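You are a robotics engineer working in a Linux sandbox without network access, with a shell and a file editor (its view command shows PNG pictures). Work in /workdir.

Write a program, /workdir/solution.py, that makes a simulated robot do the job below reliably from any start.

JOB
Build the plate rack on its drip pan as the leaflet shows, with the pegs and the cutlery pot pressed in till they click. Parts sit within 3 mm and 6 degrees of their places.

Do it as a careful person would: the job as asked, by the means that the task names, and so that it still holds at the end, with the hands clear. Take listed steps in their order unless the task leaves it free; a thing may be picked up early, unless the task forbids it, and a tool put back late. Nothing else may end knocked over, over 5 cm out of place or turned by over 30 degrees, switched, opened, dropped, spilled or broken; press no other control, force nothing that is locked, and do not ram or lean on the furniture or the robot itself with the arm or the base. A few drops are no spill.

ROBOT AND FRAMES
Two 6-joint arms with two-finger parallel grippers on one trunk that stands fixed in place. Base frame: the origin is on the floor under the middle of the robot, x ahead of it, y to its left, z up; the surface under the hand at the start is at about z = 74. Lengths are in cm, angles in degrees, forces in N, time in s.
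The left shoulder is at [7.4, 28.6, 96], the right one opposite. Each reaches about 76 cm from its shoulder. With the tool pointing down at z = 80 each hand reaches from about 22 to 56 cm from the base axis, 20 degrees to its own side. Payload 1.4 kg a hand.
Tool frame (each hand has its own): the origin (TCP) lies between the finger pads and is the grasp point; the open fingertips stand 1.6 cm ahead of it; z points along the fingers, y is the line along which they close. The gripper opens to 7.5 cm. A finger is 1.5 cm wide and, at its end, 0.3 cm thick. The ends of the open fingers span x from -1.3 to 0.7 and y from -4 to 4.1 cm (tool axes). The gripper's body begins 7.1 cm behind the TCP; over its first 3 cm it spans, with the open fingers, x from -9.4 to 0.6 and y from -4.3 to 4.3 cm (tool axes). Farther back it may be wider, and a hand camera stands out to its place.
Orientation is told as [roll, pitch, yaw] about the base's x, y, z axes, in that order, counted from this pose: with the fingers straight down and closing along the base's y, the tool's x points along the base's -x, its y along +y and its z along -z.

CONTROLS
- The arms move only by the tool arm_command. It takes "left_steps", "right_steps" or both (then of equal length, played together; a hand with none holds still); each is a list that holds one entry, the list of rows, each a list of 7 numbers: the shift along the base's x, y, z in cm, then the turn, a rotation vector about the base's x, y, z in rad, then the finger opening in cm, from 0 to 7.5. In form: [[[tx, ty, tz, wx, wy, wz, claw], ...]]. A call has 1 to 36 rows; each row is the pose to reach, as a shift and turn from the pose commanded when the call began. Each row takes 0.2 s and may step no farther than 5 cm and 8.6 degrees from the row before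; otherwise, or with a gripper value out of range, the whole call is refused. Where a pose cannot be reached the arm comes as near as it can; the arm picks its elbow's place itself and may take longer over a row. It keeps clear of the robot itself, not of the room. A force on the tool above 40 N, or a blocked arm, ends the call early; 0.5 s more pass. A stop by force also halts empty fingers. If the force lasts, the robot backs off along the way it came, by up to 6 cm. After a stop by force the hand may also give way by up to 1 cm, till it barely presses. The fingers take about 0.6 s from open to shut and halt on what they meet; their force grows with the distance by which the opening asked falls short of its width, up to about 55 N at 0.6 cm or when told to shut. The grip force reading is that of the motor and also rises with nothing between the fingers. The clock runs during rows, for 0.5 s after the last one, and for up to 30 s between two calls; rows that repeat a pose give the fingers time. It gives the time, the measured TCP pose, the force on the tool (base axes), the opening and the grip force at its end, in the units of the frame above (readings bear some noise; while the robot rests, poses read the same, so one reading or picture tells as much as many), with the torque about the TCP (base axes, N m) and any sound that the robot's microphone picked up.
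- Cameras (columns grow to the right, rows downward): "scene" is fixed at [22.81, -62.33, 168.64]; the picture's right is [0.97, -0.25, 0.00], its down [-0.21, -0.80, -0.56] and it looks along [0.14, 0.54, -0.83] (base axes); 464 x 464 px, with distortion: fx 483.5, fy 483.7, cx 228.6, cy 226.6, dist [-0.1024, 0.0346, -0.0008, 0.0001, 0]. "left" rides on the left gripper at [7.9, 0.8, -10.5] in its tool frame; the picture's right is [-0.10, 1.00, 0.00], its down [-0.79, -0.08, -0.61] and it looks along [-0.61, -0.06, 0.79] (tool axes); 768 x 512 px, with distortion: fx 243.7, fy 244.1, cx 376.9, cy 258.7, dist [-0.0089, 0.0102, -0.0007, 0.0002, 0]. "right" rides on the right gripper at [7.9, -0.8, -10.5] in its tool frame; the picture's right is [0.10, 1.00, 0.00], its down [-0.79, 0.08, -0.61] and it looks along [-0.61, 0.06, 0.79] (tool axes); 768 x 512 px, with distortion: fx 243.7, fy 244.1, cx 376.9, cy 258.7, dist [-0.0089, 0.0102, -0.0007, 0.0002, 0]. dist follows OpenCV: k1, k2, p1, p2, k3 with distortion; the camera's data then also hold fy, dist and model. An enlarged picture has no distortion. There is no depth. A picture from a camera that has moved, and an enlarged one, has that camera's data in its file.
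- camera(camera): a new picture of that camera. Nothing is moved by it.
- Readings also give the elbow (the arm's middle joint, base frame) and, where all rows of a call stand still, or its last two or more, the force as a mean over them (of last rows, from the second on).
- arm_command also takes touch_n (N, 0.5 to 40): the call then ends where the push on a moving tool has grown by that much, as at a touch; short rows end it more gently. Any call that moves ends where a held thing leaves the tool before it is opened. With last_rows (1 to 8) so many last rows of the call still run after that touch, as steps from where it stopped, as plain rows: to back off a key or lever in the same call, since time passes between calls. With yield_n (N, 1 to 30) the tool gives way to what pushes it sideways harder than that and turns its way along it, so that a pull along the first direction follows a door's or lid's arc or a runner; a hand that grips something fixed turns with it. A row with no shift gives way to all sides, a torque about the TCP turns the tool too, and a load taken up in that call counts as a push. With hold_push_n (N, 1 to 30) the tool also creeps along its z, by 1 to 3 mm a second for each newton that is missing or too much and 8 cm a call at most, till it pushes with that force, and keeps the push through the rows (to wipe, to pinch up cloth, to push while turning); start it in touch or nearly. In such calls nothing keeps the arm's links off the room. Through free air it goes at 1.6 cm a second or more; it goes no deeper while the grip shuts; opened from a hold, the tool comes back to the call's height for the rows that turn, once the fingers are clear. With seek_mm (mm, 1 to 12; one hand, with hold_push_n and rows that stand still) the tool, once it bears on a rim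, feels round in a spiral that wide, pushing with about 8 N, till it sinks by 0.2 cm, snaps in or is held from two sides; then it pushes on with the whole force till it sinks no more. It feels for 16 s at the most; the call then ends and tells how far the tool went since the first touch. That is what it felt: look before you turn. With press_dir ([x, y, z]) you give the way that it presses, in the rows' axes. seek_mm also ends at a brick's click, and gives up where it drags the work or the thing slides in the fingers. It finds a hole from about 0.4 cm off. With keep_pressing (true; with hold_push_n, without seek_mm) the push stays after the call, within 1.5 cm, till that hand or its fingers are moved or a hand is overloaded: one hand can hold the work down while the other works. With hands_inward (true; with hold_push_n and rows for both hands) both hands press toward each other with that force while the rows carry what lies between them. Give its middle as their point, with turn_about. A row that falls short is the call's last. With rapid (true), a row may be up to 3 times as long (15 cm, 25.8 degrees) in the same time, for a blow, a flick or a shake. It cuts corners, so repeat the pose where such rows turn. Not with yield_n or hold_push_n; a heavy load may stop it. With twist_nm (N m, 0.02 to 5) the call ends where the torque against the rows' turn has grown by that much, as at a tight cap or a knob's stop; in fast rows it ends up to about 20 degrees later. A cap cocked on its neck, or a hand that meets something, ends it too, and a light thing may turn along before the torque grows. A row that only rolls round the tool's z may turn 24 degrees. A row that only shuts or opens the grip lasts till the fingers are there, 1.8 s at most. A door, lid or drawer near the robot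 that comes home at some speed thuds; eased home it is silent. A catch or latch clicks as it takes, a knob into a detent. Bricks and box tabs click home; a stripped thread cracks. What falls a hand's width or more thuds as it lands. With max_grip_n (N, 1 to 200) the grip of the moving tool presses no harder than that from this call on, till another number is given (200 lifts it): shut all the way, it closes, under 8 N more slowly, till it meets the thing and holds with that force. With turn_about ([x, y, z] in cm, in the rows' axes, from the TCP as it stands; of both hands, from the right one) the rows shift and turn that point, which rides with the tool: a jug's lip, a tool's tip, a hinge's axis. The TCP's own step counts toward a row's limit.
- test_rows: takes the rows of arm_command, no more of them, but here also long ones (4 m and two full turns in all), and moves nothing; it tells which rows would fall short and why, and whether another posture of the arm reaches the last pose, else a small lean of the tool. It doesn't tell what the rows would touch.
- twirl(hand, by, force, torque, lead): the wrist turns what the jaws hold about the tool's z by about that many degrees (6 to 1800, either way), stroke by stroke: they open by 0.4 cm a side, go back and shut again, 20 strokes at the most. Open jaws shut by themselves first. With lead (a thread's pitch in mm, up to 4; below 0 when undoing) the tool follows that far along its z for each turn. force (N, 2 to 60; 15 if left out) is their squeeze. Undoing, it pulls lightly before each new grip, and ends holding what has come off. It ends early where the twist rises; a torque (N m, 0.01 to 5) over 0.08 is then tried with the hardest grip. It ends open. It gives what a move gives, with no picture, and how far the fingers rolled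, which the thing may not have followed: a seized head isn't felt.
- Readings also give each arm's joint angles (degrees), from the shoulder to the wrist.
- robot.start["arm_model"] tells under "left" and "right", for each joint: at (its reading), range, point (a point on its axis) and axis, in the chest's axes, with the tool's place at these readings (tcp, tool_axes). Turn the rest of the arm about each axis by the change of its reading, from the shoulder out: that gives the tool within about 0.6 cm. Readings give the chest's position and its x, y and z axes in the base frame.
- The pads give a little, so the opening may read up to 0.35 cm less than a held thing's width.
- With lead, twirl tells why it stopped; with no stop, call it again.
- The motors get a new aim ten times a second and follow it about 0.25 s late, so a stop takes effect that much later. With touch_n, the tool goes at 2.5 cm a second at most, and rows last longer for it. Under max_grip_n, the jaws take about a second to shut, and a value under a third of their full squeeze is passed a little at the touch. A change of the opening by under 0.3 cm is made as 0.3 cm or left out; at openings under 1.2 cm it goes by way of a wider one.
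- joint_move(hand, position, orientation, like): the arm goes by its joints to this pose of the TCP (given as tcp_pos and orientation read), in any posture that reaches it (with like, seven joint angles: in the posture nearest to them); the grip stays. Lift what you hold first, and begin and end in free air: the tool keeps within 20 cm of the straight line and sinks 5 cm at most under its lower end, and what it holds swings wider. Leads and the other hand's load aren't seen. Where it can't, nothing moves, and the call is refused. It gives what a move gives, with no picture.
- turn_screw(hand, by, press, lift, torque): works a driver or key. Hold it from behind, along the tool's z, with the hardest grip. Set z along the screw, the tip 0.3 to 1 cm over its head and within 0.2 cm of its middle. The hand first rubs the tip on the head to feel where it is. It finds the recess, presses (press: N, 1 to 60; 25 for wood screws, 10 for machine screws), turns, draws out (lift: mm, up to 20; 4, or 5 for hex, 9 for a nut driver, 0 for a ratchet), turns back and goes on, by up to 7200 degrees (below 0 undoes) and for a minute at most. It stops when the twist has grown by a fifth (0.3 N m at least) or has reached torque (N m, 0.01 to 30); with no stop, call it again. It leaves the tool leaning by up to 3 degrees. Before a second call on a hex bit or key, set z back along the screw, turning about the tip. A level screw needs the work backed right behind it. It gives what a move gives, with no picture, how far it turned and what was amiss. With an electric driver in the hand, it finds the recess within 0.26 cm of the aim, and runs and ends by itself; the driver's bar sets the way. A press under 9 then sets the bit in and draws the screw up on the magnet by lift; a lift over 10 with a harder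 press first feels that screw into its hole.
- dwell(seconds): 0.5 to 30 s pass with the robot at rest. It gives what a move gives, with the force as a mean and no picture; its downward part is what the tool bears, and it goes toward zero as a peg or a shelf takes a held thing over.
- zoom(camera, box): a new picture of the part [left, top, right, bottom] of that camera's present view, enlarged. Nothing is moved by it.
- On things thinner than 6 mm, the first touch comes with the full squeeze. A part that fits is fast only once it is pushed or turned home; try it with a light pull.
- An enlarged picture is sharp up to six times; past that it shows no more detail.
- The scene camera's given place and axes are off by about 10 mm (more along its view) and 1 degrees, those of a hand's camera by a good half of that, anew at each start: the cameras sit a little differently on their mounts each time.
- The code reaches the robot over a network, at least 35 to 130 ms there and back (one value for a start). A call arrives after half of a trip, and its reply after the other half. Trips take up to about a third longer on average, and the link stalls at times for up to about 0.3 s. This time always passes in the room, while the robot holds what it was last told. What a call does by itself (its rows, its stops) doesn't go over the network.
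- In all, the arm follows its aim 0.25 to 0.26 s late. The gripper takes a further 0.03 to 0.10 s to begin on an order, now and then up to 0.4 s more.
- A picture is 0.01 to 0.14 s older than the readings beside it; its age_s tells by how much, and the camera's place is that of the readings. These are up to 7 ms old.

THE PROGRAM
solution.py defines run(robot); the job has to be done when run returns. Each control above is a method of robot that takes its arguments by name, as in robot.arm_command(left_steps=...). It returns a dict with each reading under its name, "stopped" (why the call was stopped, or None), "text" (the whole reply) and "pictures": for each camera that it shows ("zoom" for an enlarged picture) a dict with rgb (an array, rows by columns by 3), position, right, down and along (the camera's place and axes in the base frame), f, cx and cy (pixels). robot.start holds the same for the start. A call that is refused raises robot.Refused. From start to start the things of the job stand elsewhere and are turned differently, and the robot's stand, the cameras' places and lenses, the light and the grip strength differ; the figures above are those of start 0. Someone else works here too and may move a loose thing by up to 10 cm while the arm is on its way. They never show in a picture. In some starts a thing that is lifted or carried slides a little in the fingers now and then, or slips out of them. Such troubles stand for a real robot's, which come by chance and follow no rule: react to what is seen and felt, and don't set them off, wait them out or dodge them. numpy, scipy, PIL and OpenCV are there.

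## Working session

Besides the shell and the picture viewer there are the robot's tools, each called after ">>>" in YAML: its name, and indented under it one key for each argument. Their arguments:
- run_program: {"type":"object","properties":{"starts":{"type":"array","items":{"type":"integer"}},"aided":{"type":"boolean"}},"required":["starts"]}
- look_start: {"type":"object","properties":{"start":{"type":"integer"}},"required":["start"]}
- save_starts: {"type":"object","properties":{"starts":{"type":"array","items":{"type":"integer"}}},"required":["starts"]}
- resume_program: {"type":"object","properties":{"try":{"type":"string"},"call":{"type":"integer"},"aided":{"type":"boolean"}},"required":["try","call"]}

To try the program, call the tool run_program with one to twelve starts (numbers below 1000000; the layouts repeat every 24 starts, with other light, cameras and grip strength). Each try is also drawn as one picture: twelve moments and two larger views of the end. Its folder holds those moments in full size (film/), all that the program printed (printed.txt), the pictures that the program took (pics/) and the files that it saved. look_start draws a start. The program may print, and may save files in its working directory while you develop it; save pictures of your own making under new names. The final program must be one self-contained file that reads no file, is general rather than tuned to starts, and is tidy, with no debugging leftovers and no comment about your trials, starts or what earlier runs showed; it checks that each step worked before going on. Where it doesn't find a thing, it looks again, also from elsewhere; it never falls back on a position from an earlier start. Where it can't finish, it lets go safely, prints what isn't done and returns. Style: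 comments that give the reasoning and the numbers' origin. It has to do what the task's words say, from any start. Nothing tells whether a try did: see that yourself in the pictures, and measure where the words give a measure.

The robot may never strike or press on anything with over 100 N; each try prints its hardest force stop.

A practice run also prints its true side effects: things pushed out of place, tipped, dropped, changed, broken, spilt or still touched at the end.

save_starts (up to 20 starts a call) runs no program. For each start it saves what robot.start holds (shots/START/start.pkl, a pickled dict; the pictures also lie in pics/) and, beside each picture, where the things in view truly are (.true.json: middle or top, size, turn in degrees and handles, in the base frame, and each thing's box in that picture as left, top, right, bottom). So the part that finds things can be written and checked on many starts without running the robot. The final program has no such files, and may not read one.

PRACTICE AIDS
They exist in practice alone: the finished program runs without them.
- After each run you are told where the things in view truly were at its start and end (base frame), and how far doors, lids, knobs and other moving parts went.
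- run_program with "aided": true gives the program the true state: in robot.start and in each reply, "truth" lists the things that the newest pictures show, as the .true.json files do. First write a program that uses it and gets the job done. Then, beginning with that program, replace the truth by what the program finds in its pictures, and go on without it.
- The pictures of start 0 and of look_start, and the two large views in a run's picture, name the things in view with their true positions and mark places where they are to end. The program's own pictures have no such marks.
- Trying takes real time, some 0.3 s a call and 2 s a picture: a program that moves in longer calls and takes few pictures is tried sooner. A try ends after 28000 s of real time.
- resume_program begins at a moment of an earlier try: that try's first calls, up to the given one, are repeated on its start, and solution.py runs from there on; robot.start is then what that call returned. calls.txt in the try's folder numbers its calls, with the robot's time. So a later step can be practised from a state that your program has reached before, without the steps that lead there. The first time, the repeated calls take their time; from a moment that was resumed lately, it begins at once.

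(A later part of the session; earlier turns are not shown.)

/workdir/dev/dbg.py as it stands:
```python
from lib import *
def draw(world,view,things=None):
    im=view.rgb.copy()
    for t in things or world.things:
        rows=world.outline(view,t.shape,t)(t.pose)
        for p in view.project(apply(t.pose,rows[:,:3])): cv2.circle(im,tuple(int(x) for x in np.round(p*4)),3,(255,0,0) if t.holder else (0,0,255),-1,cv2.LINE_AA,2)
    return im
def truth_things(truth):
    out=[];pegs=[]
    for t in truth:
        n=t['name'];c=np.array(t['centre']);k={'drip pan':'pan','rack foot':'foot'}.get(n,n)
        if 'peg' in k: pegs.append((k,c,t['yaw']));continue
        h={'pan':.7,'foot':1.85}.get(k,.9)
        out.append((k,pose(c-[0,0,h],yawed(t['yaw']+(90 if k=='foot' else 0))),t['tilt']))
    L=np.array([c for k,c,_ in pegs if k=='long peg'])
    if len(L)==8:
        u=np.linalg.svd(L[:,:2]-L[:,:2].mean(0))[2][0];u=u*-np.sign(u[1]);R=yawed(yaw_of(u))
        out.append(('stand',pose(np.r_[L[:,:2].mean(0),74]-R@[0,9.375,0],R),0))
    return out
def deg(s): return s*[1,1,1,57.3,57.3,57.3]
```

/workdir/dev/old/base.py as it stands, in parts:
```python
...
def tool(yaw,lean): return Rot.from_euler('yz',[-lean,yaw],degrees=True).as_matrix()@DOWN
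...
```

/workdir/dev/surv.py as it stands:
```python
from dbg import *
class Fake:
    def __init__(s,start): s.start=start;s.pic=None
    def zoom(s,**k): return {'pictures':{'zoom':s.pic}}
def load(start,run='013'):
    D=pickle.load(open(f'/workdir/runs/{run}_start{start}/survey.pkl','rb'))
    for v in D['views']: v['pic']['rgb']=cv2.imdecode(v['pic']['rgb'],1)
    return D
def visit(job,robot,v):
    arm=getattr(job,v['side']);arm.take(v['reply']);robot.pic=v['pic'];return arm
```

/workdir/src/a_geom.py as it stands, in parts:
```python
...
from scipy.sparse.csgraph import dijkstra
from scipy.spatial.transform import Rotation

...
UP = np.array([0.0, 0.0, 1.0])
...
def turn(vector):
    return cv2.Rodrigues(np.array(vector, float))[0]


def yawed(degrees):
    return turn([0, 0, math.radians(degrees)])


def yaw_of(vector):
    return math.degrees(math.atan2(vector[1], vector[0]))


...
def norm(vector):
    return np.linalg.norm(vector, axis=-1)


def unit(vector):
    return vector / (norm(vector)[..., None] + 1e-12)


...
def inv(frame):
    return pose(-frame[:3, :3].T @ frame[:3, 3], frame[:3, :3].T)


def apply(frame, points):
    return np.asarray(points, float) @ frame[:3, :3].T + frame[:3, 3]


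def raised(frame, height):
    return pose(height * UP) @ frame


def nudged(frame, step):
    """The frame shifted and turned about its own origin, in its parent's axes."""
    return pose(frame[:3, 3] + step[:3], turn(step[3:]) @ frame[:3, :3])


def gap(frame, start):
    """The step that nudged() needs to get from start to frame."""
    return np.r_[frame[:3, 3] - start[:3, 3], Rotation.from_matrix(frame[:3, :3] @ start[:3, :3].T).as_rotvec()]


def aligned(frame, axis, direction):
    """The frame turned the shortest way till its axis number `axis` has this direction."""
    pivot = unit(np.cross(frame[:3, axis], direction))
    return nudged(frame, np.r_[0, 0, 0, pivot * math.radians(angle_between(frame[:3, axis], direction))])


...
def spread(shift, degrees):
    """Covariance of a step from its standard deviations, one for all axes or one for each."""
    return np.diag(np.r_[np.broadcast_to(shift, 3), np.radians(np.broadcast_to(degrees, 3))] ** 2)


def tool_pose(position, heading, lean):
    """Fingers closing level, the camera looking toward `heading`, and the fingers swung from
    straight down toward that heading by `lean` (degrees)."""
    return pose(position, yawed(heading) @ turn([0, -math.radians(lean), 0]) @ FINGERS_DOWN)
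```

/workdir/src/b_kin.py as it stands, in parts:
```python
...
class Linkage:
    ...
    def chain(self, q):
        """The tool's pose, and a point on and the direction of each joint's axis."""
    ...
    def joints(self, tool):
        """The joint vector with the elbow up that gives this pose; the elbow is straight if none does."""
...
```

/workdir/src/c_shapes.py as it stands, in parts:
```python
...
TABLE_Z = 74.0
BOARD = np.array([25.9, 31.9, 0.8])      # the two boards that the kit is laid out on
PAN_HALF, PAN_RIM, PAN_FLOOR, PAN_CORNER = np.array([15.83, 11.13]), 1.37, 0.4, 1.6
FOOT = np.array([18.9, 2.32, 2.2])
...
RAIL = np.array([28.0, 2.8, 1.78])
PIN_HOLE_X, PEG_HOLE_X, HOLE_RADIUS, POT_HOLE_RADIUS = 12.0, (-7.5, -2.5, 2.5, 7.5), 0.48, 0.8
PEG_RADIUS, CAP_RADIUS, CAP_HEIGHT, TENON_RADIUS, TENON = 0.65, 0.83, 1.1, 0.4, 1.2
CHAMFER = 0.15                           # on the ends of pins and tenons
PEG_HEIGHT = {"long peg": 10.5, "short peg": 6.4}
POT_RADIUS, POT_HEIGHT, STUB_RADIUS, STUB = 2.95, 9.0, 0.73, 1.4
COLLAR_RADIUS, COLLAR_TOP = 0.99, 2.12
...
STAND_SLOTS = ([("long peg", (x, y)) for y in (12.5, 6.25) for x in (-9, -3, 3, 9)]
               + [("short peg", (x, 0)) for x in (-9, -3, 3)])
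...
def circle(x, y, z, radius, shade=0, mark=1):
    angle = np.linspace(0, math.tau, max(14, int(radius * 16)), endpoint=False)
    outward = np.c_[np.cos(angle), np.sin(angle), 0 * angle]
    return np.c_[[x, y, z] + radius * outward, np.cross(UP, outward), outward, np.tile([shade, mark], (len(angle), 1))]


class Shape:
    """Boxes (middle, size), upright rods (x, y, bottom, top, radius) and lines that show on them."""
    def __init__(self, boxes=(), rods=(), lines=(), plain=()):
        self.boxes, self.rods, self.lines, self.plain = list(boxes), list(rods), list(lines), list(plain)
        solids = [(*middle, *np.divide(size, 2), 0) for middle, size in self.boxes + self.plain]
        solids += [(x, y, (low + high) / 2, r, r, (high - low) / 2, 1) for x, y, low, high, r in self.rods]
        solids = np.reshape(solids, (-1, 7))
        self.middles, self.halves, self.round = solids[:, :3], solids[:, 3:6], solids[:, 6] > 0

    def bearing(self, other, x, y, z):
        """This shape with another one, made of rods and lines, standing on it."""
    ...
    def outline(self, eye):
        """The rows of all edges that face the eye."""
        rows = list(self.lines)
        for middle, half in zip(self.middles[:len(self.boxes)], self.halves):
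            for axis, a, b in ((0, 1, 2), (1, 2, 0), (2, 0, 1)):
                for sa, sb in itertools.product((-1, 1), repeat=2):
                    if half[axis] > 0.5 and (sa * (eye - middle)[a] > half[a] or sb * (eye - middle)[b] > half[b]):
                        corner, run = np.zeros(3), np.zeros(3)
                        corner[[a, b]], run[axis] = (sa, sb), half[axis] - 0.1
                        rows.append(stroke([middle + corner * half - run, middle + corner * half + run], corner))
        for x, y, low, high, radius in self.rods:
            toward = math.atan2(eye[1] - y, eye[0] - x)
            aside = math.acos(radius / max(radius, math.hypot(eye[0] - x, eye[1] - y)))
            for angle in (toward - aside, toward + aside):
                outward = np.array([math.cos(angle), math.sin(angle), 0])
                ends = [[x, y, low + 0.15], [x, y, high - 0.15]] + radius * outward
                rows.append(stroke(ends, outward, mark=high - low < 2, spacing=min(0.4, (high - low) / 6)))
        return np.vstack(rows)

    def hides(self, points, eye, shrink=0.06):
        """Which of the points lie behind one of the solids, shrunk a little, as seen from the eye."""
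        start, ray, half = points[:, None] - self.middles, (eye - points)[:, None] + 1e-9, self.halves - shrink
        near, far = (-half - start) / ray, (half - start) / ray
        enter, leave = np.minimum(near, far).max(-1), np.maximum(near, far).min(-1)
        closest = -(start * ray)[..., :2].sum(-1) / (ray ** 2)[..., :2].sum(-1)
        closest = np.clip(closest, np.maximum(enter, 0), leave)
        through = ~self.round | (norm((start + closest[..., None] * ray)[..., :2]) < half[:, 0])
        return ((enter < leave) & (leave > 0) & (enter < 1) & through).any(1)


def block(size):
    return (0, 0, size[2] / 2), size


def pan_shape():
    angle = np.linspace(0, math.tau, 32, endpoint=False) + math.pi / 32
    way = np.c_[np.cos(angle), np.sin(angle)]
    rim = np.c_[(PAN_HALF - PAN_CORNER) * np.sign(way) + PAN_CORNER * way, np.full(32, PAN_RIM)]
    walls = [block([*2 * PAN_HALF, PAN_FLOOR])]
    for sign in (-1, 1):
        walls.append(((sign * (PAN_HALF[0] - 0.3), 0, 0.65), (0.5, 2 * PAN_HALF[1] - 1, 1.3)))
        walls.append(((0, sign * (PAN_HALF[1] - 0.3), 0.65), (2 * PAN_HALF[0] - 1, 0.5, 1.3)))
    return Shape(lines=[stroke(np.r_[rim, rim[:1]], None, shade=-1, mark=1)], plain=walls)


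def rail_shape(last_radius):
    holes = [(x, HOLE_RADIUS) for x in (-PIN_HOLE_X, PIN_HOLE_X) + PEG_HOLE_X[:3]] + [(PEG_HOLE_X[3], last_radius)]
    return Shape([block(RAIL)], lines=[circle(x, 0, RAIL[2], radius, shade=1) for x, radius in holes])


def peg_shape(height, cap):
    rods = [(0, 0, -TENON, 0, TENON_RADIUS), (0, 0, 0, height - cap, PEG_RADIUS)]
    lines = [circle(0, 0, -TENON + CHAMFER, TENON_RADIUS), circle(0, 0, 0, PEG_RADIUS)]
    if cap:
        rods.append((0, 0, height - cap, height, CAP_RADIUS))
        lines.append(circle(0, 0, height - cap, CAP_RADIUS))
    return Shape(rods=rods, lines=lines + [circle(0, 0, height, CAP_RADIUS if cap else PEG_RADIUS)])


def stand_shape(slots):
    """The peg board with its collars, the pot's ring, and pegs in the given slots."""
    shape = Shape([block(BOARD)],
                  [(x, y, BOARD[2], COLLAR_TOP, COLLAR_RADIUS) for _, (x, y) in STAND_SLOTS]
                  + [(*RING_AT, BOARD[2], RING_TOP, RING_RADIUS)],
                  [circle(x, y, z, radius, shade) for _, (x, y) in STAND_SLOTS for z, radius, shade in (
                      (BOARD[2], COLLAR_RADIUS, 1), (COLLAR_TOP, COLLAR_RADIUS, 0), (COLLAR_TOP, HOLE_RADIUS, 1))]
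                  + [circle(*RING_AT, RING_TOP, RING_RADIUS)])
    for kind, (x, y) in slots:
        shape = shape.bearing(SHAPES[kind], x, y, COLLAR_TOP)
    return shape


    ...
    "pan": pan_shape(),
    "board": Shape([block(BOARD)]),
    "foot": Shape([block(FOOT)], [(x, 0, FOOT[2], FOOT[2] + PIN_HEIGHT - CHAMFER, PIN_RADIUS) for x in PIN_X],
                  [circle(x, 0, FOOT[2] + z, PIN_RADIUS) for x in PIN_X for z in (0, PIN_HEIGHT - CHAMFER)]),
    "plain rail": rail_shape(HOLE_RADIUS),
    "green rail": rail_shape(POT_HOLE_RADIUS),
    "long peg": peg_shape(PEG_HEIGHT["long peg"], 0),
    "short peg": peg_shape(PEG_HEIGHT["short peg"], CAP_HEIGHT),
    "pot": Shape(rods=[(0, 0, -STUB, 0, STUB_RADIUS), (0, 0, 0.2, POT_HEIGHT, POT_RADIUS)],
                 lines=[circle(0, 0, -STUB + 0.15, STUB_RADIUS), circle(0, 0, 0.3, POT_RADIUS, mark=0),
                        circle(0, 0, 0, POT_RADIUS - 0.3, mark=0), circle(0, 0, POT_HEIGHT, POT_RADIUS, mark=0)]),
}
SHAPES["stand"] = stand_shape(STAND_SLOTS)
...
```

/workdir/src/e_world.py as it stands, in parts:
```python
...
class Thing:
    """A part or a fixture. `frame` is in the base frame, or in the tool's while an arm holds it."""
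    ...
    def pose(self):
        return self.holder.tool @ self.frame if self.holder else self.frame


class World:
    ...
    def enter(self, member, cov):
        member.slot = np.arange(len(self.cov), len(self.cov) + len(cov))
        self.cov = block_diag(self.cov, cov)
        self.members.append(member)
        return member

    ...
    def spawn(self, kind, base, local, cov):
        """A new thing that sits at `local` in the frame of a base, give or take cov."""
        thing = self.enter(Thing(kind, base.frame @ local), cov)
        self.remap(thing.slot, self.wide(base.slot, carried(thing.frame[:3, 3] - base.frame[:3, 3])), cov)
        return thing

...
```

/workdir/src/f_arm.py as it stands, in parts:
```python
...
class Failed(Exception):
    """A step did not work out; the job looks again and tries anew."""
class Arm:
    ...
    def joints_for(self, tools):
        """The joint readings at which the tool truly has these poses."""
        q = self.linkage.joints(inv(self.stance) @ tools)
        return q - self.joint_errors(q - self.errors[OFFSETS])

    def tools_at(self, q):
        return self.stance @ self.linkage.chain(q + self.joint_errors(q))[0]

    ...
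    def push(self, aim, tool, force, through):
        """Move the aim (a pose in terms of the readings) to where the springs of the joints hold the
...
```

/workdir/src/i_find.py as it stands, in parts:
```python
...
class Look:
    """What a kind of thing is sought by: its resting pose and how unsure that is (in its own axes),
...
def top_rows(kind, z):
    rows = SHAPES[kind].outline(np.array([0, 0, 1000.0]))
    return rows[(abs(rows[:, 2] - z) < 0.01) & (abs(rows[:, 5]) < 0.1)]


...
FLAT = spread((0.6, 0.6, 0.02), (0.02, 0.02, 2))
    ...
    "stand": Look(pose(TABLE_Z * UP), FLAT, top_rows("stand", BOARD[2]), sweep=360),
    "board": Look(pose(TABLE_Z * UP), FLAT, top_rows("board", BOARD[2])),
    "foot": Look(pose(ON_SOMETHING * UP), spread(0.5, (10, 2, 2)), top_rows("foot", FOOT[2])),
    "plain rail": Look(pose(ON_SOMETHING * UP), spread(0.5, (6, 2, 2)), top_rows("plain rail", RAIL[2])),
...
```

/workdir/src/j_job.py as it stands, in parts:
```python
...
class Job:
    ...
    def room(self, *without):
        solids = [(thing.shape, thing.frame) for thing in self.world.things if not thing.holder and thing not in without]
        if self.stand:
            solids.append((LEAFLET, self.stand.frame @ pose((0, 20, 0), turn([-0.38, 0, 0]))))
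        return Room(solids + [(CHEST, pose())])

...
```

View /workdir/tmp/a.png

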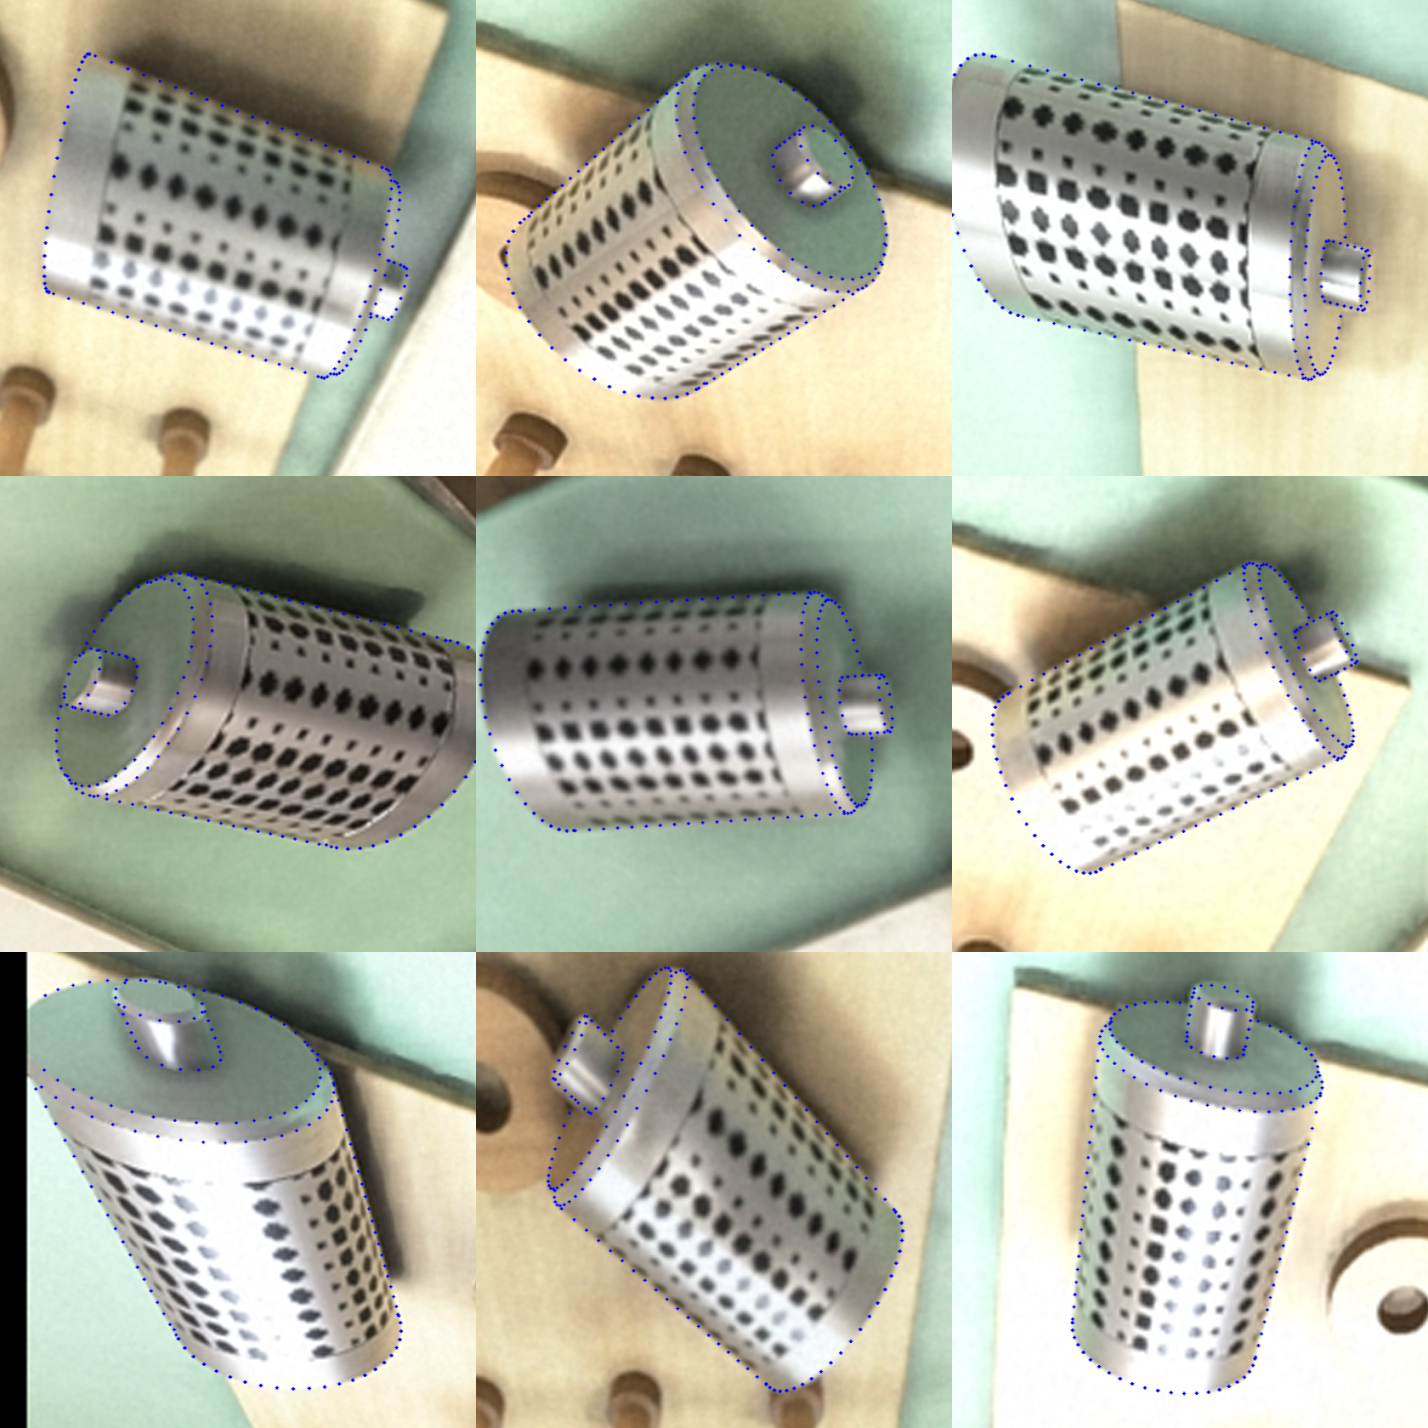

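```bash
cd /workdir && python - <<'E'
import re
p='src/c_shapes.py';s=open(p).read()
s=s.replace("POT_RADIUS, POT_HEIGHT, STUB_RADIUS, STUB = 2.95, 9.0, 0.73, 1.4","POT_RADIUS, POT_HEIGHT, POT_WALL, STUB_RADIUS = 2.9, 8.4, 0.2, 0.73")
s=s.replace('''    "pot": Shape(rods=[(0, 0, -STUB, 0, STUB_RADIUS), (0, 0, 0.2, POT_HEIGHT, POT_RADIUS)],
                 lines=[circle(0, 0, -STUB + 0.15, STUB_RADIUS), circle(0, 0, 0.3, POT_RADIUS, mark=0),
                        circle(0, 0, 0, POT_RADIUS - 0.3, mark=0), circle(0, 0, POT_HEIGHT, POT_RADIUS, mark=0)]),
''','''    "pot": pot_shape(),
''')
s=s.replace('''def stand_shape(slots):''','''def pot_shape():
    bevel = 0.33
    return Shape(rods=[(0, 0, -TENON, 0, STUB_RADIUS), (0, 0, 0, bevel, POT_RADIUS - POT_WALL), (0, 0, bevel, POT_HEIGHT, POT_RADIUS)],
                 lines=[circle(0, 0, -TENON + 0.08, STUB_RADIUS), circle(0, 0, 0, STUB_RADIUS),
                        circle(0, 0, 0, POT_RADIUS - POT_WALL), circle(0, 0, bevel, POT_RADIUS, mark=0),
                        circle(0, 0, POT_HEIGHT, POT_RADIUS), circle(0, 0, POT_HEIGHT, POT_RADIUS - POT_WALL, shade=1)])


def stand_shape(slots):''')
s=s.replace("""            for angle in (toward - aside, toward + aside):""","""            for angle in (toward - aside, toward + aside) if high - low > 0.5 else ():""")
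s=s.replace('''    "board": Shape([block(BOARD)]),\n''','')
s=s.replace("# the two boards that the kit is laid out on","# the board that the pegs stand on")
open(p,'w').write(s)
p='src/i_find.py';s=open(p).read()
s=s.replace('''    "board": Look(pose(TABLE_Z * UP), FLAT, top_rows("board", BOARD[2])),\n''','')
open(p,'w').write(s)
E
cat > dev/layouts.py <<'E'
from surv import *
def layout(s):
    D=load(s);job=Job(Fake(D['start']));w=job.world
    for k,T,tilt in truth_things(D['truth']):
        t=w.enter(Thing(k,T),spread(.1,.5))
        if k in('pan','stand'): setattr(job,k,t)
    T=pickle.load(open(f'/workdir/tmp/pot{s}.pkl','rb'))[0];T=aligned(T,2,unit(T[:3,2]*[1,1,0]))
    T[2,3]=76.9+.8*(s not in(0,2,3,4));w.enter(Thing('pot',T),spread(.1,.5))
    return job
E
cat > tmp/s7.py <<'E'
import sys;sys.path.insert(0,'/workdir/dev')
from layouts import *
for s in range(12):
    job=layout(s);w=job.world;pan=job.pan
    if s==0: print(np.degrees(job.left.linkage.limits).round(),np.degrees(job.right.linkage.limits).round(),job.left.linkage.base,job.left.linkage.neck,job.left.linkage.length,job.left.linkage.crank)
    f=lambda T,k=0:f'({T[0,3]:.0f},{T[1,3]:.0f},{yaw_of(T[:,k]):.0f})'
    print(s,'pan',f(pan.frame),'stand',f(job.stand.frame),' '.join(t.kind[0]+f(t.frame,2*(t.kind=='pot')) for t in w.things if t.kind not in('pan','stand')))
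E
python tmp/s7.py
```

```text
[[-173.  148.]
 [ -88.  118.]
 [  22.  175.]
 [ -88.   88.]
 [ -88.   88.]
 [-118.  118.]] [[-148.  173.]
 [ -88.  118.]
 [  22.  175.]
 [ -88.   88.]
 [ -88.   88.]
 [-118.  118.]] [ 5.98 30.   96.01] 7.3990265536258075 16.634888865593837 4.406773930565381
0 pan (32,5,178) stand (35,-31,-90) f(31,22,0) f(31,27,0) p(35,33,0) p(35,38,0) g(37,52,-152) p(63,-33,-157)
1 pan (37,12,-90) stand (41,-19,-89) f(38,33,1) f(38,38,1) p(42,44,1) p(42,49,1) g(44,60,16) p(31,-6,-91)
2 pan (45,11,-90) stand (41,-23,-94) f(31,31,-178) f(35,36,3) p(44,42,2) p(44,50,172) g(38,64,-23) p(26,4,103)
3 pan (45,2,-170) stand (45,-26,-90) f(39,23,173) f(40,33,0) p(44,38,0) p(44,44,0) g(57,58,167) p(49,-43,9)
4 pan (45,15,-85) stand (41,-17,-85) f(34,36,1) f(34,42,1) p(38,47,1) p(48,70,-2) g(41,57,22) p(27,17,-105)
5 pan (36,6,-90) stand (35,-25,-90) f(19,10,-108) f(29,32,-1) p(33,38,-1) p(33,43,-1) g(33,49,-1) p(23,-32,-86)
6 pan (49,6,-98) stand (52,-26,-88) f(46,27,0) f(46,32,0) p(50,38,0) p(50,43,0) g(50,54,179) p(35,-18,-39)
7 pan (50,5,-7) stand (51,-27,-91) f(42,23,5) f(47,56,160) p(56,36,174) p(50,43,0) g(50,49,0) p(42,-24,45)
8 pan (50,12,-90) stand (51,-21,-91) f(45,32,0) f(45,38,0) p(49,43,0) p(49,48,0) g(49,54,0) p(35,-28,-0)
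9 pan (43,13,-12) stand (46,-18,-92) f(39,42,-5) f(51,33,-6) p(44,52,-5) p(44,58,-5) g(51,66,0) p(45,-23,-76)
10 pan (41,-4,-93) stand (41,-38,-91) f(37,18,3) f(37,23,3) p(41,28,3) p(41,34,3) g(44,47,-26) p(39,-48,-118)
11 pan (49,10,-90) stand (45,-21,-90) f(41,32,0) f(58,63,-5) p(49,38,3) p(56,47,-168) g(45,54,0) p(39,-29,156)
```

```bash
cd /workdir && python - <<'E'
p='src/c_shapes.py';s=open(p).read()
s=s.replace('''        self.middles, self.halves, self.round = solids[:, :3], solids[:, 3:6], solids[:, 6] > 0
''','''        self.middles, self.halves, self.round = solids[:, :3], solids[:, 3:6], solids[:, 6] > 0
        self.low, self.high = (self.middles - self.halves).min(0), (self.middles + self.halves).max(0)
''')
s=s.replace('''        return ((enter < leave) & (leave > 0) & (enter < 1) & through).any(1)
''','''        return ((enter < leave) & (leave > 0) & (enter < 1) & through).any(1)

    def distance(self, points):
        off = np.abs(points[:, None] - self.middles)
        off[:, self.round, :2] = norm(off[:, self.round, :2])[..., None] * [1, 0]
        off -= self.halves
        return (norm(np.maximum(off, 0)) + np.minimum(off.max(-1), 0)).min(-1)

    def balls(self):
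        """Rows of x, y, z and radius along each solid's longest axis, as thick as the solid."""
        rows = []
        for middle, half in zip(self.middles, self.halves):
            radius = np.sort(half)[1]
            run = np.eye(3)[half.argmax()] * (half.max() - 0.6 * radius)
            rows.append(np.linspace((*(middle - run), radius), (*(middle + run), radius), int(2 * half.max() / max(radius, 0.6)) + 1))
        return np.vstack(rows)


class Balls:
    """A solid made of balls, given as rows of x, y, z and radius."""

    def __init__(self, rows):
        self.middles, self.radii = rows[:, :3], rows[:, 3]
        self.low, self.high = self.middles.min(0), self.middles.max(0)

    def hides(self, points, eye):
        ray = unit(eye - points)
        along = (self.middles @ ray.T).T - (points * ray).sum(1, keepdims=True)
        return ((along > 0) & (cdist(points, self.middles, "sqeuclidean") - along ** 2 < self.radii ** 2)).any(1)

    def distance(self, points):
        return (cdist(points, self.middles) - self.radii).min(1)
''')
s=s.rstrip('\n')+'''


def hand_balls(opening):
    """The hand as rows of x, y, z and radius in the tool's frame. A finger is a wedge that widens
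    toward -x; behind the palm come the motor, the camera's bracket and the camera."""
    finger = np.vstack([
        np.linspace((0.45, 0.15, 1.4, 0.2), (0.2, 0.4, -1.5, 0.4), 5),
        np.linspace((0.0, 0.6, -2.6, 0.6), (-0.6, 1.25, -5.8, 1.25), 3),
        np.linspace((-0.4, 0.15, 1.4, 0.2), (-3.0, 0.4, -1.5, 0.45), 6),
        np.linspace((-4.0, 0.6, -2.8, 0.65), (-8.4, 1.2, -6.0, 1.25), 4),
        [(-1.4, 0.4, -1.4, 0.45), (-2.0, 0.8, -3.4, 0.8), (-3.6, 1.25, -5.6, 1.25)]]) + [0, opening / 2, 0, 0]
    palm = [(x, y, -8.0, 1.35) for x in (-8.4, -5.8, -3.2, -0.7) for y in (-3.2, -1.1, 1.1, 3.2)]
    return np.vstack([finger, finger * [1, -1, 1, 1], palm,
                      np.linspace((-4.4, 0, -11.5, 3.1), (-4.4, 0, -17.5, 3.3), 3),
                      np.linspace((0.0, 0, -11.5, 1.1), (6.0, 0, -11.5, 1.1), 4), [(8.5, 0, -11.3, 2.4)]])
'''
open(p,'w').write(s)
p='src/a_geom.py';s=open(p).read()
s=s.replace("from scipy.spatial.transform","from scipy.spatial.distance import cdist\nfrom scipy.spatial.transform")
open(p,'w').write(s)
E
cat > src/g_plan.py <<'E'


# ---------------------------------------------------------------------------------------------
# Keeping clear
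# ---------------------------------------------------------------------------------------------

FAR = 4.0         # cm of clearance beyond which more makes no difference
LINK = 4.0        # radius of the wrist's motors and the forearm
CRUISE = 8.0      # cm over the table: above anything that may lie there unnoticed


def link_points(linkage, tools):
    """For each tool pose, points in the wrist's motors and the forearm."""
    _, joint, axis = linkage.chain(linkage.joints(tools))
    return np.stack([joint[:, 4] + 7 * axis[:, 4], joint[:, 3], 0.8 * joint[:, 3] + 0.2 * joint[:, 2]], 1)


def arm_solid(arm, tool, opening):
    """An arm as something for the other one to keep clear of, with the pose of that solid."""
    links = apply(inv(tool), link_points(arm.linkage, tool[None])[0])
    return Balls(np.r_[hand_balls(opening), np.c_[links, [LINK] * len(links)]]), tool


def riding(tools, balls):
    """The middles of balls that ride with the tool, for each tool pose."""
    return balls[:, :3] @ np.swapaxes(tools[..., :3, :3], -1, -2) + tools[..., None, :3, 3]


class Room:
    """A snapshot of what there is to run into: the table, and solids with their poses."""

    def __init__(self, solids):
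        self.solids = [(solid, inv(frame)) for solid, frame in solids]

    def distance(self, points):
        flat = points.reshape(-1, 3)
        out = flat[:, 2] - TABLE_Z
        for solid, back in self.solids:
            local = apply(back, flat)
            near = np.flatnonzero(((local > solid.low - FAR - LINK) & (local < solid.high + FAR + LINK)).all(1))
            out[near] = np.minimum(out[near], solid.distance(local[near]))
        return out.reshape(points.shape[:-1])

    def clearance(self, arm, tools, balls):
        """For each tool pose: how near the balls or the arm's links come to anything."""
        links = self.distance(link_points(arm.linkage, tools)).min(1) - LINK
        return np.minimum(np.minimum(FAR, links), (self.distance(riding(tools, balls)) - balls[:, 3]).min(1))

    def route(self, arm, goal, balls):
        """Legs of joint readings from where the arm is to the goal: the shortest way, over a few
        poses above and inward of both ends, that gains clearance and height as it leaves the ends."""
        def heights(tools):
            return (riding(tools, balls)[..., 2] - balls[:, 3]).min(1) - TABLE_Z

        ends = np.array([arm.tool, goal])
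        vias = [ends]
        for end in [*ends, nudged(arm.tool, gap(goal, arm.tool) / 2)]:
            inward = unit((arm.linkage.base - end[:3, 3]) * [1, 1, 0])
            vias.append([pose(up * UP + back * inward) @ end for up in (2, 4, 8, 13, 19) for back in (0, 3, 7, 14)])
        vias.append([tool_pose(arm.linkage.base + yawed(way) @ [32, 0, 6], way, 25) for way in (-50, -25, 0, 25, 50)])
        tools = np.concatenate(vias)
        q, free = arm.joints_for(tools), self.clearance(arm, tools, balls)
        usable = (arm.linkage.slack(q) > 2) & (free > min(2.0, free[:2].min()) - 0.15)
        usable[:2] = True
        q, tools = q[usable], tools[usable]
        cost = cdist(tools[:, :3, 3], tools[:, :3, 3]) + 12 * cdist(q, q) + 6
        checked = {}
        while True:
            lengths, before = dijkstra(cost, indices=0, return_predecessors=True)
            hops, node = [], 1
            while node:
                hops, node = [(before[node], node)] + hops, before[node]
            for a, b in hops:
                if (a, b) not in checked:
                    leg = np.linspace(q[a], q[b], int(cost[a, b] / 1.5))
                    along = arm.tools_at(leg)
                    away, clear = cdist(along[:, :3, 3], ends[:, :3, 3]), self.clearance(arm, along, balls)
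                    lack = max((np.minimum(2.0, (free[:2] + 0.25 * away).min(1)) - clear).max(),
                               0.2 * (np.minimum(CRUISE, (heights(ends) + 0.5 * away).min(1)) - heights(along)).max())
                    checked[a, b] = leg, clear.min() > min(0.5, free[:2].min() - 0.3)
                    # A way that lacks some of the margin is a last resort, and one that touches is none.
                    if lack > 0.15 or not checked[a, b][1]:
                        cost[a, b] += 300 * lack + (0 if checked[a, b][1] else 1e5)
                        break
            else:
                if not all(checked[hop][1] for hop in hops):
                    raise Failed(f"the {arm.side} arm finds no free way")
                return [checked[hop][0] for hop in hops]
E
cat > src/h_grasp.py <<'E'


# ---------------------------------------------------------------------------------------------
# Ways to hold the parts, and to pass them from hand to hand
# ---------------------------------------------------------------------------------------------

LIFT, BACK = 3.0, 7.0  # cm that a part rises to come free, and that the empty hand comes from along its fingers
HAND_OVER = 3.0        # what passing a part costs, in the units of the other costs


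class Handling:
    """How a kind of part is held: the least and the most that the fingers span on it, how much
    wider they open, the turns about its z that leave it looking the same, and the grasps. Each
    grasp is the tool's pose in the part's frame, with a cost for carrying and one for fitting."""

    def __init__(self, widths, spare, spins, grasps):
        self.widths, self.opening = widths, min(FULL_OPEN, max(widths) + spare)
        self.spins = np.array([pose(rotation=yawed(spin)) for spin in spins])
        self.grasps, self.carrying, self.fitting = (np.array(column) for column in zip(*grasps))


def bar_grasps(reach):
    """Across the bar, with the fingertips' lowest corner 5 mm above its underside."""
    return [(tool_pose([x, 0, 0.5 + 1.6 * math.cos(tilt) + 0.6 * abs(math.sin(tilt))], heading, lean),
             0.02 * abs(lean - 10) + 0.012 * x * x, 0.01 * abs(lean - 10) + 0.05 * abs(x))
            for heading in (0, 180) for x in np.linspace(-reach, reach, 9) for lean in (-25, -12, 0, 10, 20, 30, 40, 48)
            for tilt in [math.radians(lean)]]


def upright_grasps(heights, leans):
    """From above. At a lean of 11 degrees the softest joint, the wrist's pitch, stands right over the push."""
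    return [(tool_pose([0, 0, z], 0, lean), 0.15 * k, 0.02 * abs(lean - 15) + 0.0006 * (lean - 15) ** 2)
            for k, z in enumerate(heights) for lean in leans]


def side_grasps(heights, radius):
    """For a part that lies, with the fingertips 2.5 mm above what it lies on or higher. They don't
    serve to press it home, so the other hand has to take it over."""
    return [(pose([0, 0, z], turn([0, side * math.pi / 2, 0]))
             @ tool_pose([0, 0, max(0, 0.25 - radius + 1.6 * math.cos(tilt) + 0.6 * abs(math.sin(tilt)))], 0, lean),
             0.3 + 0.02 * abs(lean - 10), np.inf)
            for z in heights for side in (-1, 1) for lean in (-15, 0, 15, 30, 42) for tilt in [math.radians(lean)]]


ROUND = range(0, 360, 10)
LEANS = (-12, 0, 15, 25, 33, 40, 46, 52, 57, 62)
HANDLING = {
    "foot": Handling([FOOT[1]], 1.8, (0, 180), bar_grasps(8)),
    "plain rail": Handling([RAIL[1]], 1.8, (0, 180), bar_grasps(12)),
    "green rail": Handling([RAIL[1]], 1.8, (0,), bar_grasps(12)),
    "long peg": Handling([2 * PEG_RADIUS], 1.9, ROUND, upright_grasps((7.5, 9.2), LEANS) + side_grasps((2, 5, 9), PEG_RADIUS)),
    "short peg": Handling([2 * PEG_RADIUS, 2 * CAP_RADIUS], 1.7, ROUND,
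                          upright_grasps([PEG_HEIGHT["short peg"] - CAP_HEIGHT / 2], LEANS) + side_grasps((1.2, 5.8), PEG_RADIUS)),
    "pot": Handling([2 * POT_RADIUS], 1.7, ROUND, upright_grasps((6.6, 7.6), LEANS[:7]) + side_grasps((2.2, 4, 6.5), POT_RADIUS)),
}


def backed(tools, distance):
    return tools @ pose(-distance * UP)


def strain(arm, tools):
    """A cost for nearness to the joints' limits and for a bent wrist; inf where out of reach."""
    q = arm.joints_for(tools)
    slack = arm.linkage.slack(q)
    return np.where(slack > 3, 6 / np.maximum(slack, 3) + 0.3 * norm(q[..., 4:]), np.inf)


def tightness(clearance):
    return np.where(clearance > 0.2, 0.25 / np.maximum(clearance, 0.2), np.inf)


def stances(arm, room, kind, frame, grasps):
    """For each grasp of a part that rests at this pose: the cost of its best spin, and that spin."""
    how = HANDLING[kind]
    tools = frame @ how.spins @ grasps[:, None]
    passed = np.array([tools, raised(tools, LIFT / 2), raised(tools, LIFT), backed(tools, BACK / 2), backed(tools, BACK)])
    cost = strain(arm, passed).max(0)
    # The fingers of a lying part must close level, or they would roll it.
    cost[abs(tools[..., 2, 1] - frame[2, 1] * (len(how.spins) < 3)) > 0.1] = np.inf
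    within = np.isfinite(cost)
    if within.any():
        free = room.clearance(arm, passed[:, within].reshape(-1, 4, 4), hand_balls(how.opening))
        cost[within] += tightness(free.reshape(len(passed), -1).min(0))
    return cost.min(1), how.spins[cost.argmin(1)]


def meeting_poses(arm):
    """Tool poses high over the middle of the table, in which an arm can offer a part."""
    side = math.copysign(1, arm.linkage.base[1])
    tools = np.array([tool_pose([x, 4 * side, z], -side * heading, lean) @ pose(rotation=yawed(roll))
                      for x, z in ((31, 100), (38, 102)) for heading in (20, 55, 90) for lean in (15, 40, 65, 90)
                      for roll in (-90, -45, 0, 45, 90)])
    cost = np.maximum(strain(arm, tools), strain(arm, backed(tools, BACK)))
    return tools[cost < 1.2], cost[cost < 1.2]


def takeovers(giver, taker, kind, grasp):
    """The giver holds a part by this grasp. For each meeting pose, and each grasp and spin of the
    taker: the cost of taking it over there. Also returns the meeting poses."""
    how = HANDLING[kind]
    theirs, (meetings, cost) = how.spins @ how.grasps[:, None], meeting_poses(giver)
    hand, free = hand_balls(how.opening), np.full(theirs.shape[:2], FAR)
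    hand = np.r_[hand, hand_balls(min(how.widths))[hand[:, 2] > -4]]
    for mine, other in ((0, 0), (0, 2), (2, 0), (0, BACK), (BACK, 0)):
        points = riding(inv(backed(grasp, mine)) @ backed(theirs[free > 0.5], other), hand)
        free[free > 0.5] = np.minimum(free[free > 0.5], (Balls(hand).distance(points.reshape(-1, 3)).reshape(-1, len(hand)) - hand[:, 3]).min(1))
    tools = (meetings @ inv(grasp))[:, None] @ theirs[free > 0.5]
    out = np.full((len(meetings), *free.shape), np.inf)
    out[:, free > 0.5] = (np.maximum(strain(taker, tools), strain(taker, backed(tools, BACK))) + cost[:, None]
                          + 2 * tightness(free[free > 0.5] - 0.29) + HAND_OVER)
    return out + how.carrying[:, None], meetings
E
cat > tmp/s8.py <<'E'
import sys;sys.path.insert(0,'/workdir/dev')
from layouts import *
def desc(g): return f'x{g[0,3]:.0f}z{g[2,3]:.1f}l{math.degrees(math.atan2(g[0,2]*-g[1,1]*-1,-g[2,2])):.0f}'
def best(job,things,target,kind):
    how=HANDLING[kind];out=(np.inf,None,None,None)
    for arm in job.arms:
        fit=stances(arm,job.room(*things if len(things)==1 else ()),kind,target,how.grasps)[0]+how.fitting
        for t in things:
            c=stances(arm,job.room(t),kind,t.frame,how.grasps)[0]+how.carrying+fit;k=c.argmin()
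            if c[k]<out[0]: out=(c[k],arm,t,k)
    return out
for s in map(int,sys.argv[1:]):
    job=layout(s);w=job.world;pan=job.pan;t0=time.time()
    R=job.right.linkage.base
    rack=min([pan.frame@pose(rotation=yawed(a)) for a in(0,180)],key=lambda T:norm(apply(T,[(-7.5,-6.8,0),(2.5,-6.8,0)])-R).max())
    line=[]
    for kind,local in [('foot',pose((x,0,.4),yawed(90))) for x in(12,-12)]+[(k,pose((0,y,2.6))) for k,y in(('plain rail',6.8),('plain rail',0),('green rail',-6.8))]:
        ts=[t for t in w.things if t.kind==kind and not hasattr(t,'done')]
        c,arm,t,k=best(job,ts,rack@local,kind)
        line.append(f'{kind[0]}:{c:.1f}'+(f'{arm.side[0].upper()}{desc(HANDLING[kind].grasps[k])}' if arm else ''))
        t=t or ts[0];t.done=1;t.frame=rack@local
    job.stand.shape=stand_shape([]);pegs=[w.spawn(k,job.stand,pose((x,y,COLLAR_TOP)),spread(.1,1)) for k,(x,y) in STAND_SLOTS]
    for kind,y,xs in(('long peg',6.8,PEG_HOLE_X),('long peg',0,PEG_HOLE_X),('short peg',-6.8,PEG_HOLE_X[:3])):
        line.append('\n  ')
        for x in sorted(xs,key=lambda x:-norm(apply(rack,(x,y,0))-R)):
            ts=[t for t in pegs if t.kind==kind and not hasattr(t,'done')];T=rack@pose((x,y,4.38))
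            c,arm,t,k=best(job,ts,T,kind)
            line.append(f'{c:.1f}'+(f'{arm.side[0].upper()}{desc(HANDLING[kind].grasps[k])[2:]}' if arm else ''))
            t=t or ts[0];t.done=1;t.frame=T
    pot=[t for t in w.things if t.kind=='pot'][0];how=HANDLING['pot']
    for arm in job.arms:
        line.append(f'| pot {arm.side[0]} pick {stances(arm,job.room(pot),"pot",pot.frame,how.grasps)[0].min():.1f} fit {(stances(arm,job.room(pot),"pot",rack@pose((7.5,-6.8,4.38)),how.grasps)[0]+how.fitting).min():.1f}')
    print(s,' '.join(line).replace('\n  ','/'),round(time.time()-t0),flush=True)
E
(python tmp/s8.py 0 1 2 3 4 5 > tmp/o1 2>&1 &  python tmp/s8.py 6 7 8 9 10 11 > tmp/o2 2>&1; wait); cat tmp/o1 tmp/o2
```

```text
0 f:1.4Lx0z2.2l10 f:1.2Lx0z2.2l10 p:0.8Lx0z2.2l10 p:0.8Lx0z2.2l10 g:inf / 0.8Rz7.5l25 0.8Rz7.5l25 0.8Rz7.5l15 0.7Rz7.5l15 / 0.7Rz7.5l15 0.8Rz7.5l15 0.7Rz7.5l15 0.6Rz7.5l15 / 0.6Rz5.9l15 0.7Rz5.9l15 0.7Rz5.9l15 | pot l pick inf fit 0.3 | pot r pick 0.5 fit 0.5 66
1 f:1.2Lx0z2.2l10 f:1.0Lx0z2.2l10 p:1.0Lx0z2.2l10 p:1.0Lx0z2.2l10 g:1.1Lx0z2.2l10 / 1.1Lz7.5l33 1.2Rz7.5l33 1.0Rz7.5l25 0.9Rz7.5l25 / 1.1Rz7.5l33 0.9Rz7.5l25 0.9Rz7.5l25 0.9Rz7.5l25 / 0.8Rz5.9l25 0.6Rz5.9l15 0.6Rz5.9l15 | pot l pick 0.5 fit 0.4 | pot r pick 0.6 fit 0.5 63
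2 f:1.3Lx0z2.2l10 f:1.0Lx0z2.2l10 p:1.2Lx0z2.2l10 p:1.2Lx0z2.2l10 g:1.6Lx0z2.2l10 / 1.4Lz7.5l40 1.8Rz7.5l46 1.5Rz7.5l33 1.2Rz7.5l33 / 1.5Rz7.5l40 1.2Rz7.5l33 1.0Rz7.5l25 0.8Rz7.5l25 / 0.9Lz5.9l25 0.8Rz5.9l25 0.7Rz5.9l15 | pot l pick 0.5 fit 0.4 | pot r pick 0.5 fit 0.5 57
3 f:2.1Lx0z2.2l30 f:1.2Lx0z2.2l10 p:0.9Lx0z2.2l10 p:1.0Lx0z2.2l10 g:inf / 1.4Rz7.5l40 1.1Rz7.5l33 0.9Rz7.5l25 0.9Rz7.5l25 / 1.0Rz7.5l33 0.9Rz7.5l25 0.9Rz7.5l25 0.9Rz7.5l25 / 0.6Rz5.9l15 0.6Rz5.9l15 0.6Rz5.9l15 | pot l pick inf fit 1.0 | pot r pick 0.7 fit 0.7 58
4 f:1.3Lx0z2.2l10 f:1.1Lx0z2.2l10 p:1.2Lx0z2.2l10 p:2.5Lx-3z2.2l30 g:1.0Lx0z2.2l10 / 0.9Lz7.5l25 1.4Lz7.5l33 1.5Lz7.5l33 1.5Rz7.5l40 / 1.8Lz7.5l46 1.5Rz7.5l40 1.2Rz7.5l33 0.9Rz7.5l25 / 0.8Lz5.9l15 1.0Lz5.9l25 0.8Rz5.9l25 | pot l pick 0.6 fit 0.4 | pot r pick 0.3 fit 0.6 46
5 f:1.4Lx0z2.2l10 f:3.0Lx-6z2.2l10 p:1.0Lx0z2.2l10 p:1.0Lx0z2.2l10 g:1.0Lx0z2.2l10 / 1.0Rz7.5l33 0.9Rz7.5l25 0.9Rz7.5l15 0.8Rz7.5l15 / 0.7Rz7.5l25 0.9Rz7.5l25 0.8Rz7.5l15 0.7Rz7.5l15 / 0.6Rz5.9l15 0.6Rz5.9l15 0.6Rz5.9l15 | pot l pick inf fit 0.5 | pot r pick 0.6 fit 0.5 20
6 f:1.5Lx0z2.2l20 f:1.0Lx0z2.2l10 p:3.5Lx6z2.0l48 p:1.2Lx0z2.2l10 g:3.0Lx0z2.2l10 / 2.1Rz7.5l52 1.7Rz7.5l46 1.4Rz7.5l33 1.1Rz7.5l33 / 1.6Rz7.5l40 1.3Rz7.5l33 1.2Rz7.5l33 1.2Rz7.5l33 / 1.1Rz5.9l33 0.8Rz5.9l25 0.7Rz5.9l15 | pot l pick 0.4 fit 0.4 | pot r pick 0.6 fit 0.5 42
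7 f:inf f:2.0Lx0z2.2l10 p:0.9Lx0z2.2l10 p:1.0Lx0z2.2l10 g:1.2Lx0z2.2l20 / 2.1Rz7.5l52 1.6Rz7.5l40 1.3Rz7.5l33 1.1Rz7.5l33 / 1.4Rz7.5l40 1.2Rz7.5l33 1.2Rz7.5l33 1.2Rz7.5l33 / 0.8Rz5.9l25 0.7Rz5.9l15 0.7Rz5.9l15 | pot l pick inf fit 1.5 | pot r pick 0.5 fit 0.9 40
8 f:1.5Lx0z2.2l20 f:1.1Lx0z2.2l10 p:2.3Lx0z2.1l40 p:1.2Lx0z2.2l10 g:1.2Lx0z2.2l10 / 2.1Lz7.5l52 2.4Rz7.5l52 1.9Rz7.5l46 1.5Rz7.5l40 / 2.1Rz7.5l52 1.7Rz7.5l40 1.4Rz7.5l33 1.4Rz7.5l33 / 1.4Lz5.9l40 1.1Rz5.9l33 0.8Rz5.9l25 | pot l pick inf fit 0.4 | pot r pick 0.3 fit 0.6 42
9 f:2.2Lx0z2.2l20 f:1.7Lx0z2.2l10 p:0.8Lx0z2.2l10 p:0.9Lx0z2.2l10 g:1.7Lx0z2.2l30 / 1.3Lz7.5l40 1.8Lz7.5l46 1.6Rz7.5l40 1.4Rz7.5l40 / 1.4Rz7.5l40 1.2Rz7.5l33 1.1Rz7.5l33 1.1Rz7.5l33 / 0.8Rz5.9l25 0.8Rz5.9l25 1.0Rz5.9l15 | pot l pick inf fit 0.5 | pot r pick 0.8 fit 0.7 52
10 f:2.3Rx-2z2.2l30 f:1.2Lx0z2.2l10 p:1.6Lx-3z2.2l20 p:1.0Lx0z2.2l10 g:1.2Lx0z2.2l10 / 0.7Rz7.5l25 0.9Rz7.5l25 0.8Rz7.5l15 0.8Rz7.5l15 / 0.7Rz7.5l15 0.8Rz7.5l15 0.8Rz7.5l15 0.6Rz7.5l15 / 0.6Rz5.9l15 0.6Rz5.9l15 0.6Rz5.9l15 | pot l pick inf fit 0.6 | pot r pick 0.7 fit 0.4 56
11 f:1.5Lx0z2.2l20 f:2.7Lx-2z2.1l40 p:1.7Lx0z2.2l30 p:1.1Lx0z2.2l10 g:1.1Lx0z2.2l10 / 1.4Lz7.5l40 2.0Rz7.5l46 1.6Rz7.5l40 1.3Rz7.5l33 / 1.7Rz7.5l46 1.5Rz7.5l40 1.2Rz7.5l33 0.9Rz7.5l25 / 1.0Lz5.9l33 0.9Rz5.9l25 0.8Rz5.9l25 | pot l pick inf fit 0.4 | pot r pick 0.5 fit 0.5 51
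```

```bash
cd /workdir && cat > tmp/s9.py <<'E'
import sys;sys.path.insert(0,'/workdir/dev')
from layouts import *
job=layout(1);how=HANDLING['plain rail'];room=Room([])
for yaw in(-90,-100,-80):
  print(yaw)
  for y in(-5,0,5,10,15):
    print(y,[' '.join(f"{(stances(a,room,'plain rail',pose((x,y,74),yawed(yaw))@pose((0,6.8,2.6)),how.grasps)[0]+how.fitting+how.carrying).min():.1f}" for a in job.arms) for x in(46,48,50,52,54)])
E
python tmp/s9.py; ls pics shots/0 shots/0/pics runs | head -70
```

```text
-90
-5 ['1.6 1.1', '1.9 1.4', '2.5 1.8', '4.7 2.6', 'inf inf']
0 ['1.3 1.3', '1.6 1.6', '2.0 2.0', '3.3 3.3', 'inf inf']
5 ['1.1 1.6', '1.4 1.9', '1.8 2.5', '2.6 4.7', 'inf inf']
10 ['0.9 1.9', '1.2 2.4', '1.6 3.5', '2.4 inf', 'inf inf']
15 ['0.8 2.6', '1.1 3.4', '1.5 5.5', '2.9 inf', 'inf inf']
-100
-5 ['2.4 0.9', 'inf 1.2', 'inf 1.3', 'inf 1.6', 'inf 1.9']
0 ['1.8 1.1', 'inf 1.3', 'inf 1.5', 'inf 1.8', 'inf 2.1']
5 ['1.5 1.4', '2.3 1.5', 'inf 1.7', 'inf 2.0', 'inf 2.6']
10 ['1.2 1.5', '1.9 1.7', 'inf 2.0', 'inf 2.5', 'inf 3.3']
15 ['0.9 1.8', '1.5 2.0', '4.7 2.5', 'inf 3.2', 'inf 4.2']
-80
-5 ['1.4 1.5', '1.5 2.4', '1.7 inf', '2.0 inf', '2.6 inf']
0 ['1.1 1.8', '1.3 inf', '1.5 inf', '1.8 inf', '2.1 inf']
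5 ['0.9 2.4', '1.2 inf', '1.3 inf', '1.6 inf', '1.9 inf']
10 ['0.8 inf', '1.0 inf', '1.3 inf', '1.6 inf', '1.9 inf']
15 ['0.7 inf', '0.9 inf', '1.1 inf', '1.4 inf', '1.9 inf']
pics:

runs:
002_start1
003_start0
004_start0
005_start1
005_start5
006_start0
006_start1
006_start2
006_start4
006_start8
006_start9
007_start8
008_start8
009_start4
010_start1
011_start1
012_start1
013_start0
013_start1
013_start10
013_start11
013_start2
013_start3
013_start4
013_start5
013_start6
013_start7
013_start8
013_start9

shots/0:
pics
start.pkl

shots/0/pics:
000_left.json
000_left.png
000_left.true.json
000_right.json
000_right.png
000_right.true.json
000_scene.json
000_scene.png
000_scene.true.json
```

```bash
cd /workdir && ls runs/002_start1 runs/002_start1/pics runs/003_start0/pics runs/004_start0/pics | head -90; ls start0 start0/pics
```

```text
runs/002_start1:
pics

runs/002_start1/pics:
000_left.json
000_left.png
000_right.json
000_right.png
000_scene.json
000_scene.png

runs/003_start0/pics:
000_left.json
000_left.png
000_right.json
000_right.png
000_scene.json
000_scene.png
001_zoom.json
001_zoom.png
002_zoom.json
002_zoom.png
003_zoom.json
003_zoom.png
004_zoom.json
004_zoom.png
005_zoom.json
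005_zoom.png
006_zoom.json
006_zoom.png
007_zoom.json
007_zoom.png
008_zoom.json
008_zoom.png

runs/004_start0/pics:
000_left.json
000_left.png
000_right.json
000_right.png
000_scene.json
000_scene.png
002_left.json
002_left.png
003_zoom.json
003_zoom.png
008_left.json
008_left.png
024_right.json
024_right.png
025_zoom.json
025_zoom.png
start0:
pics

start0/pics:
000_left.json
000_left.png
000_right.json
000_right.png
000_scene.json
000_scene.png
```

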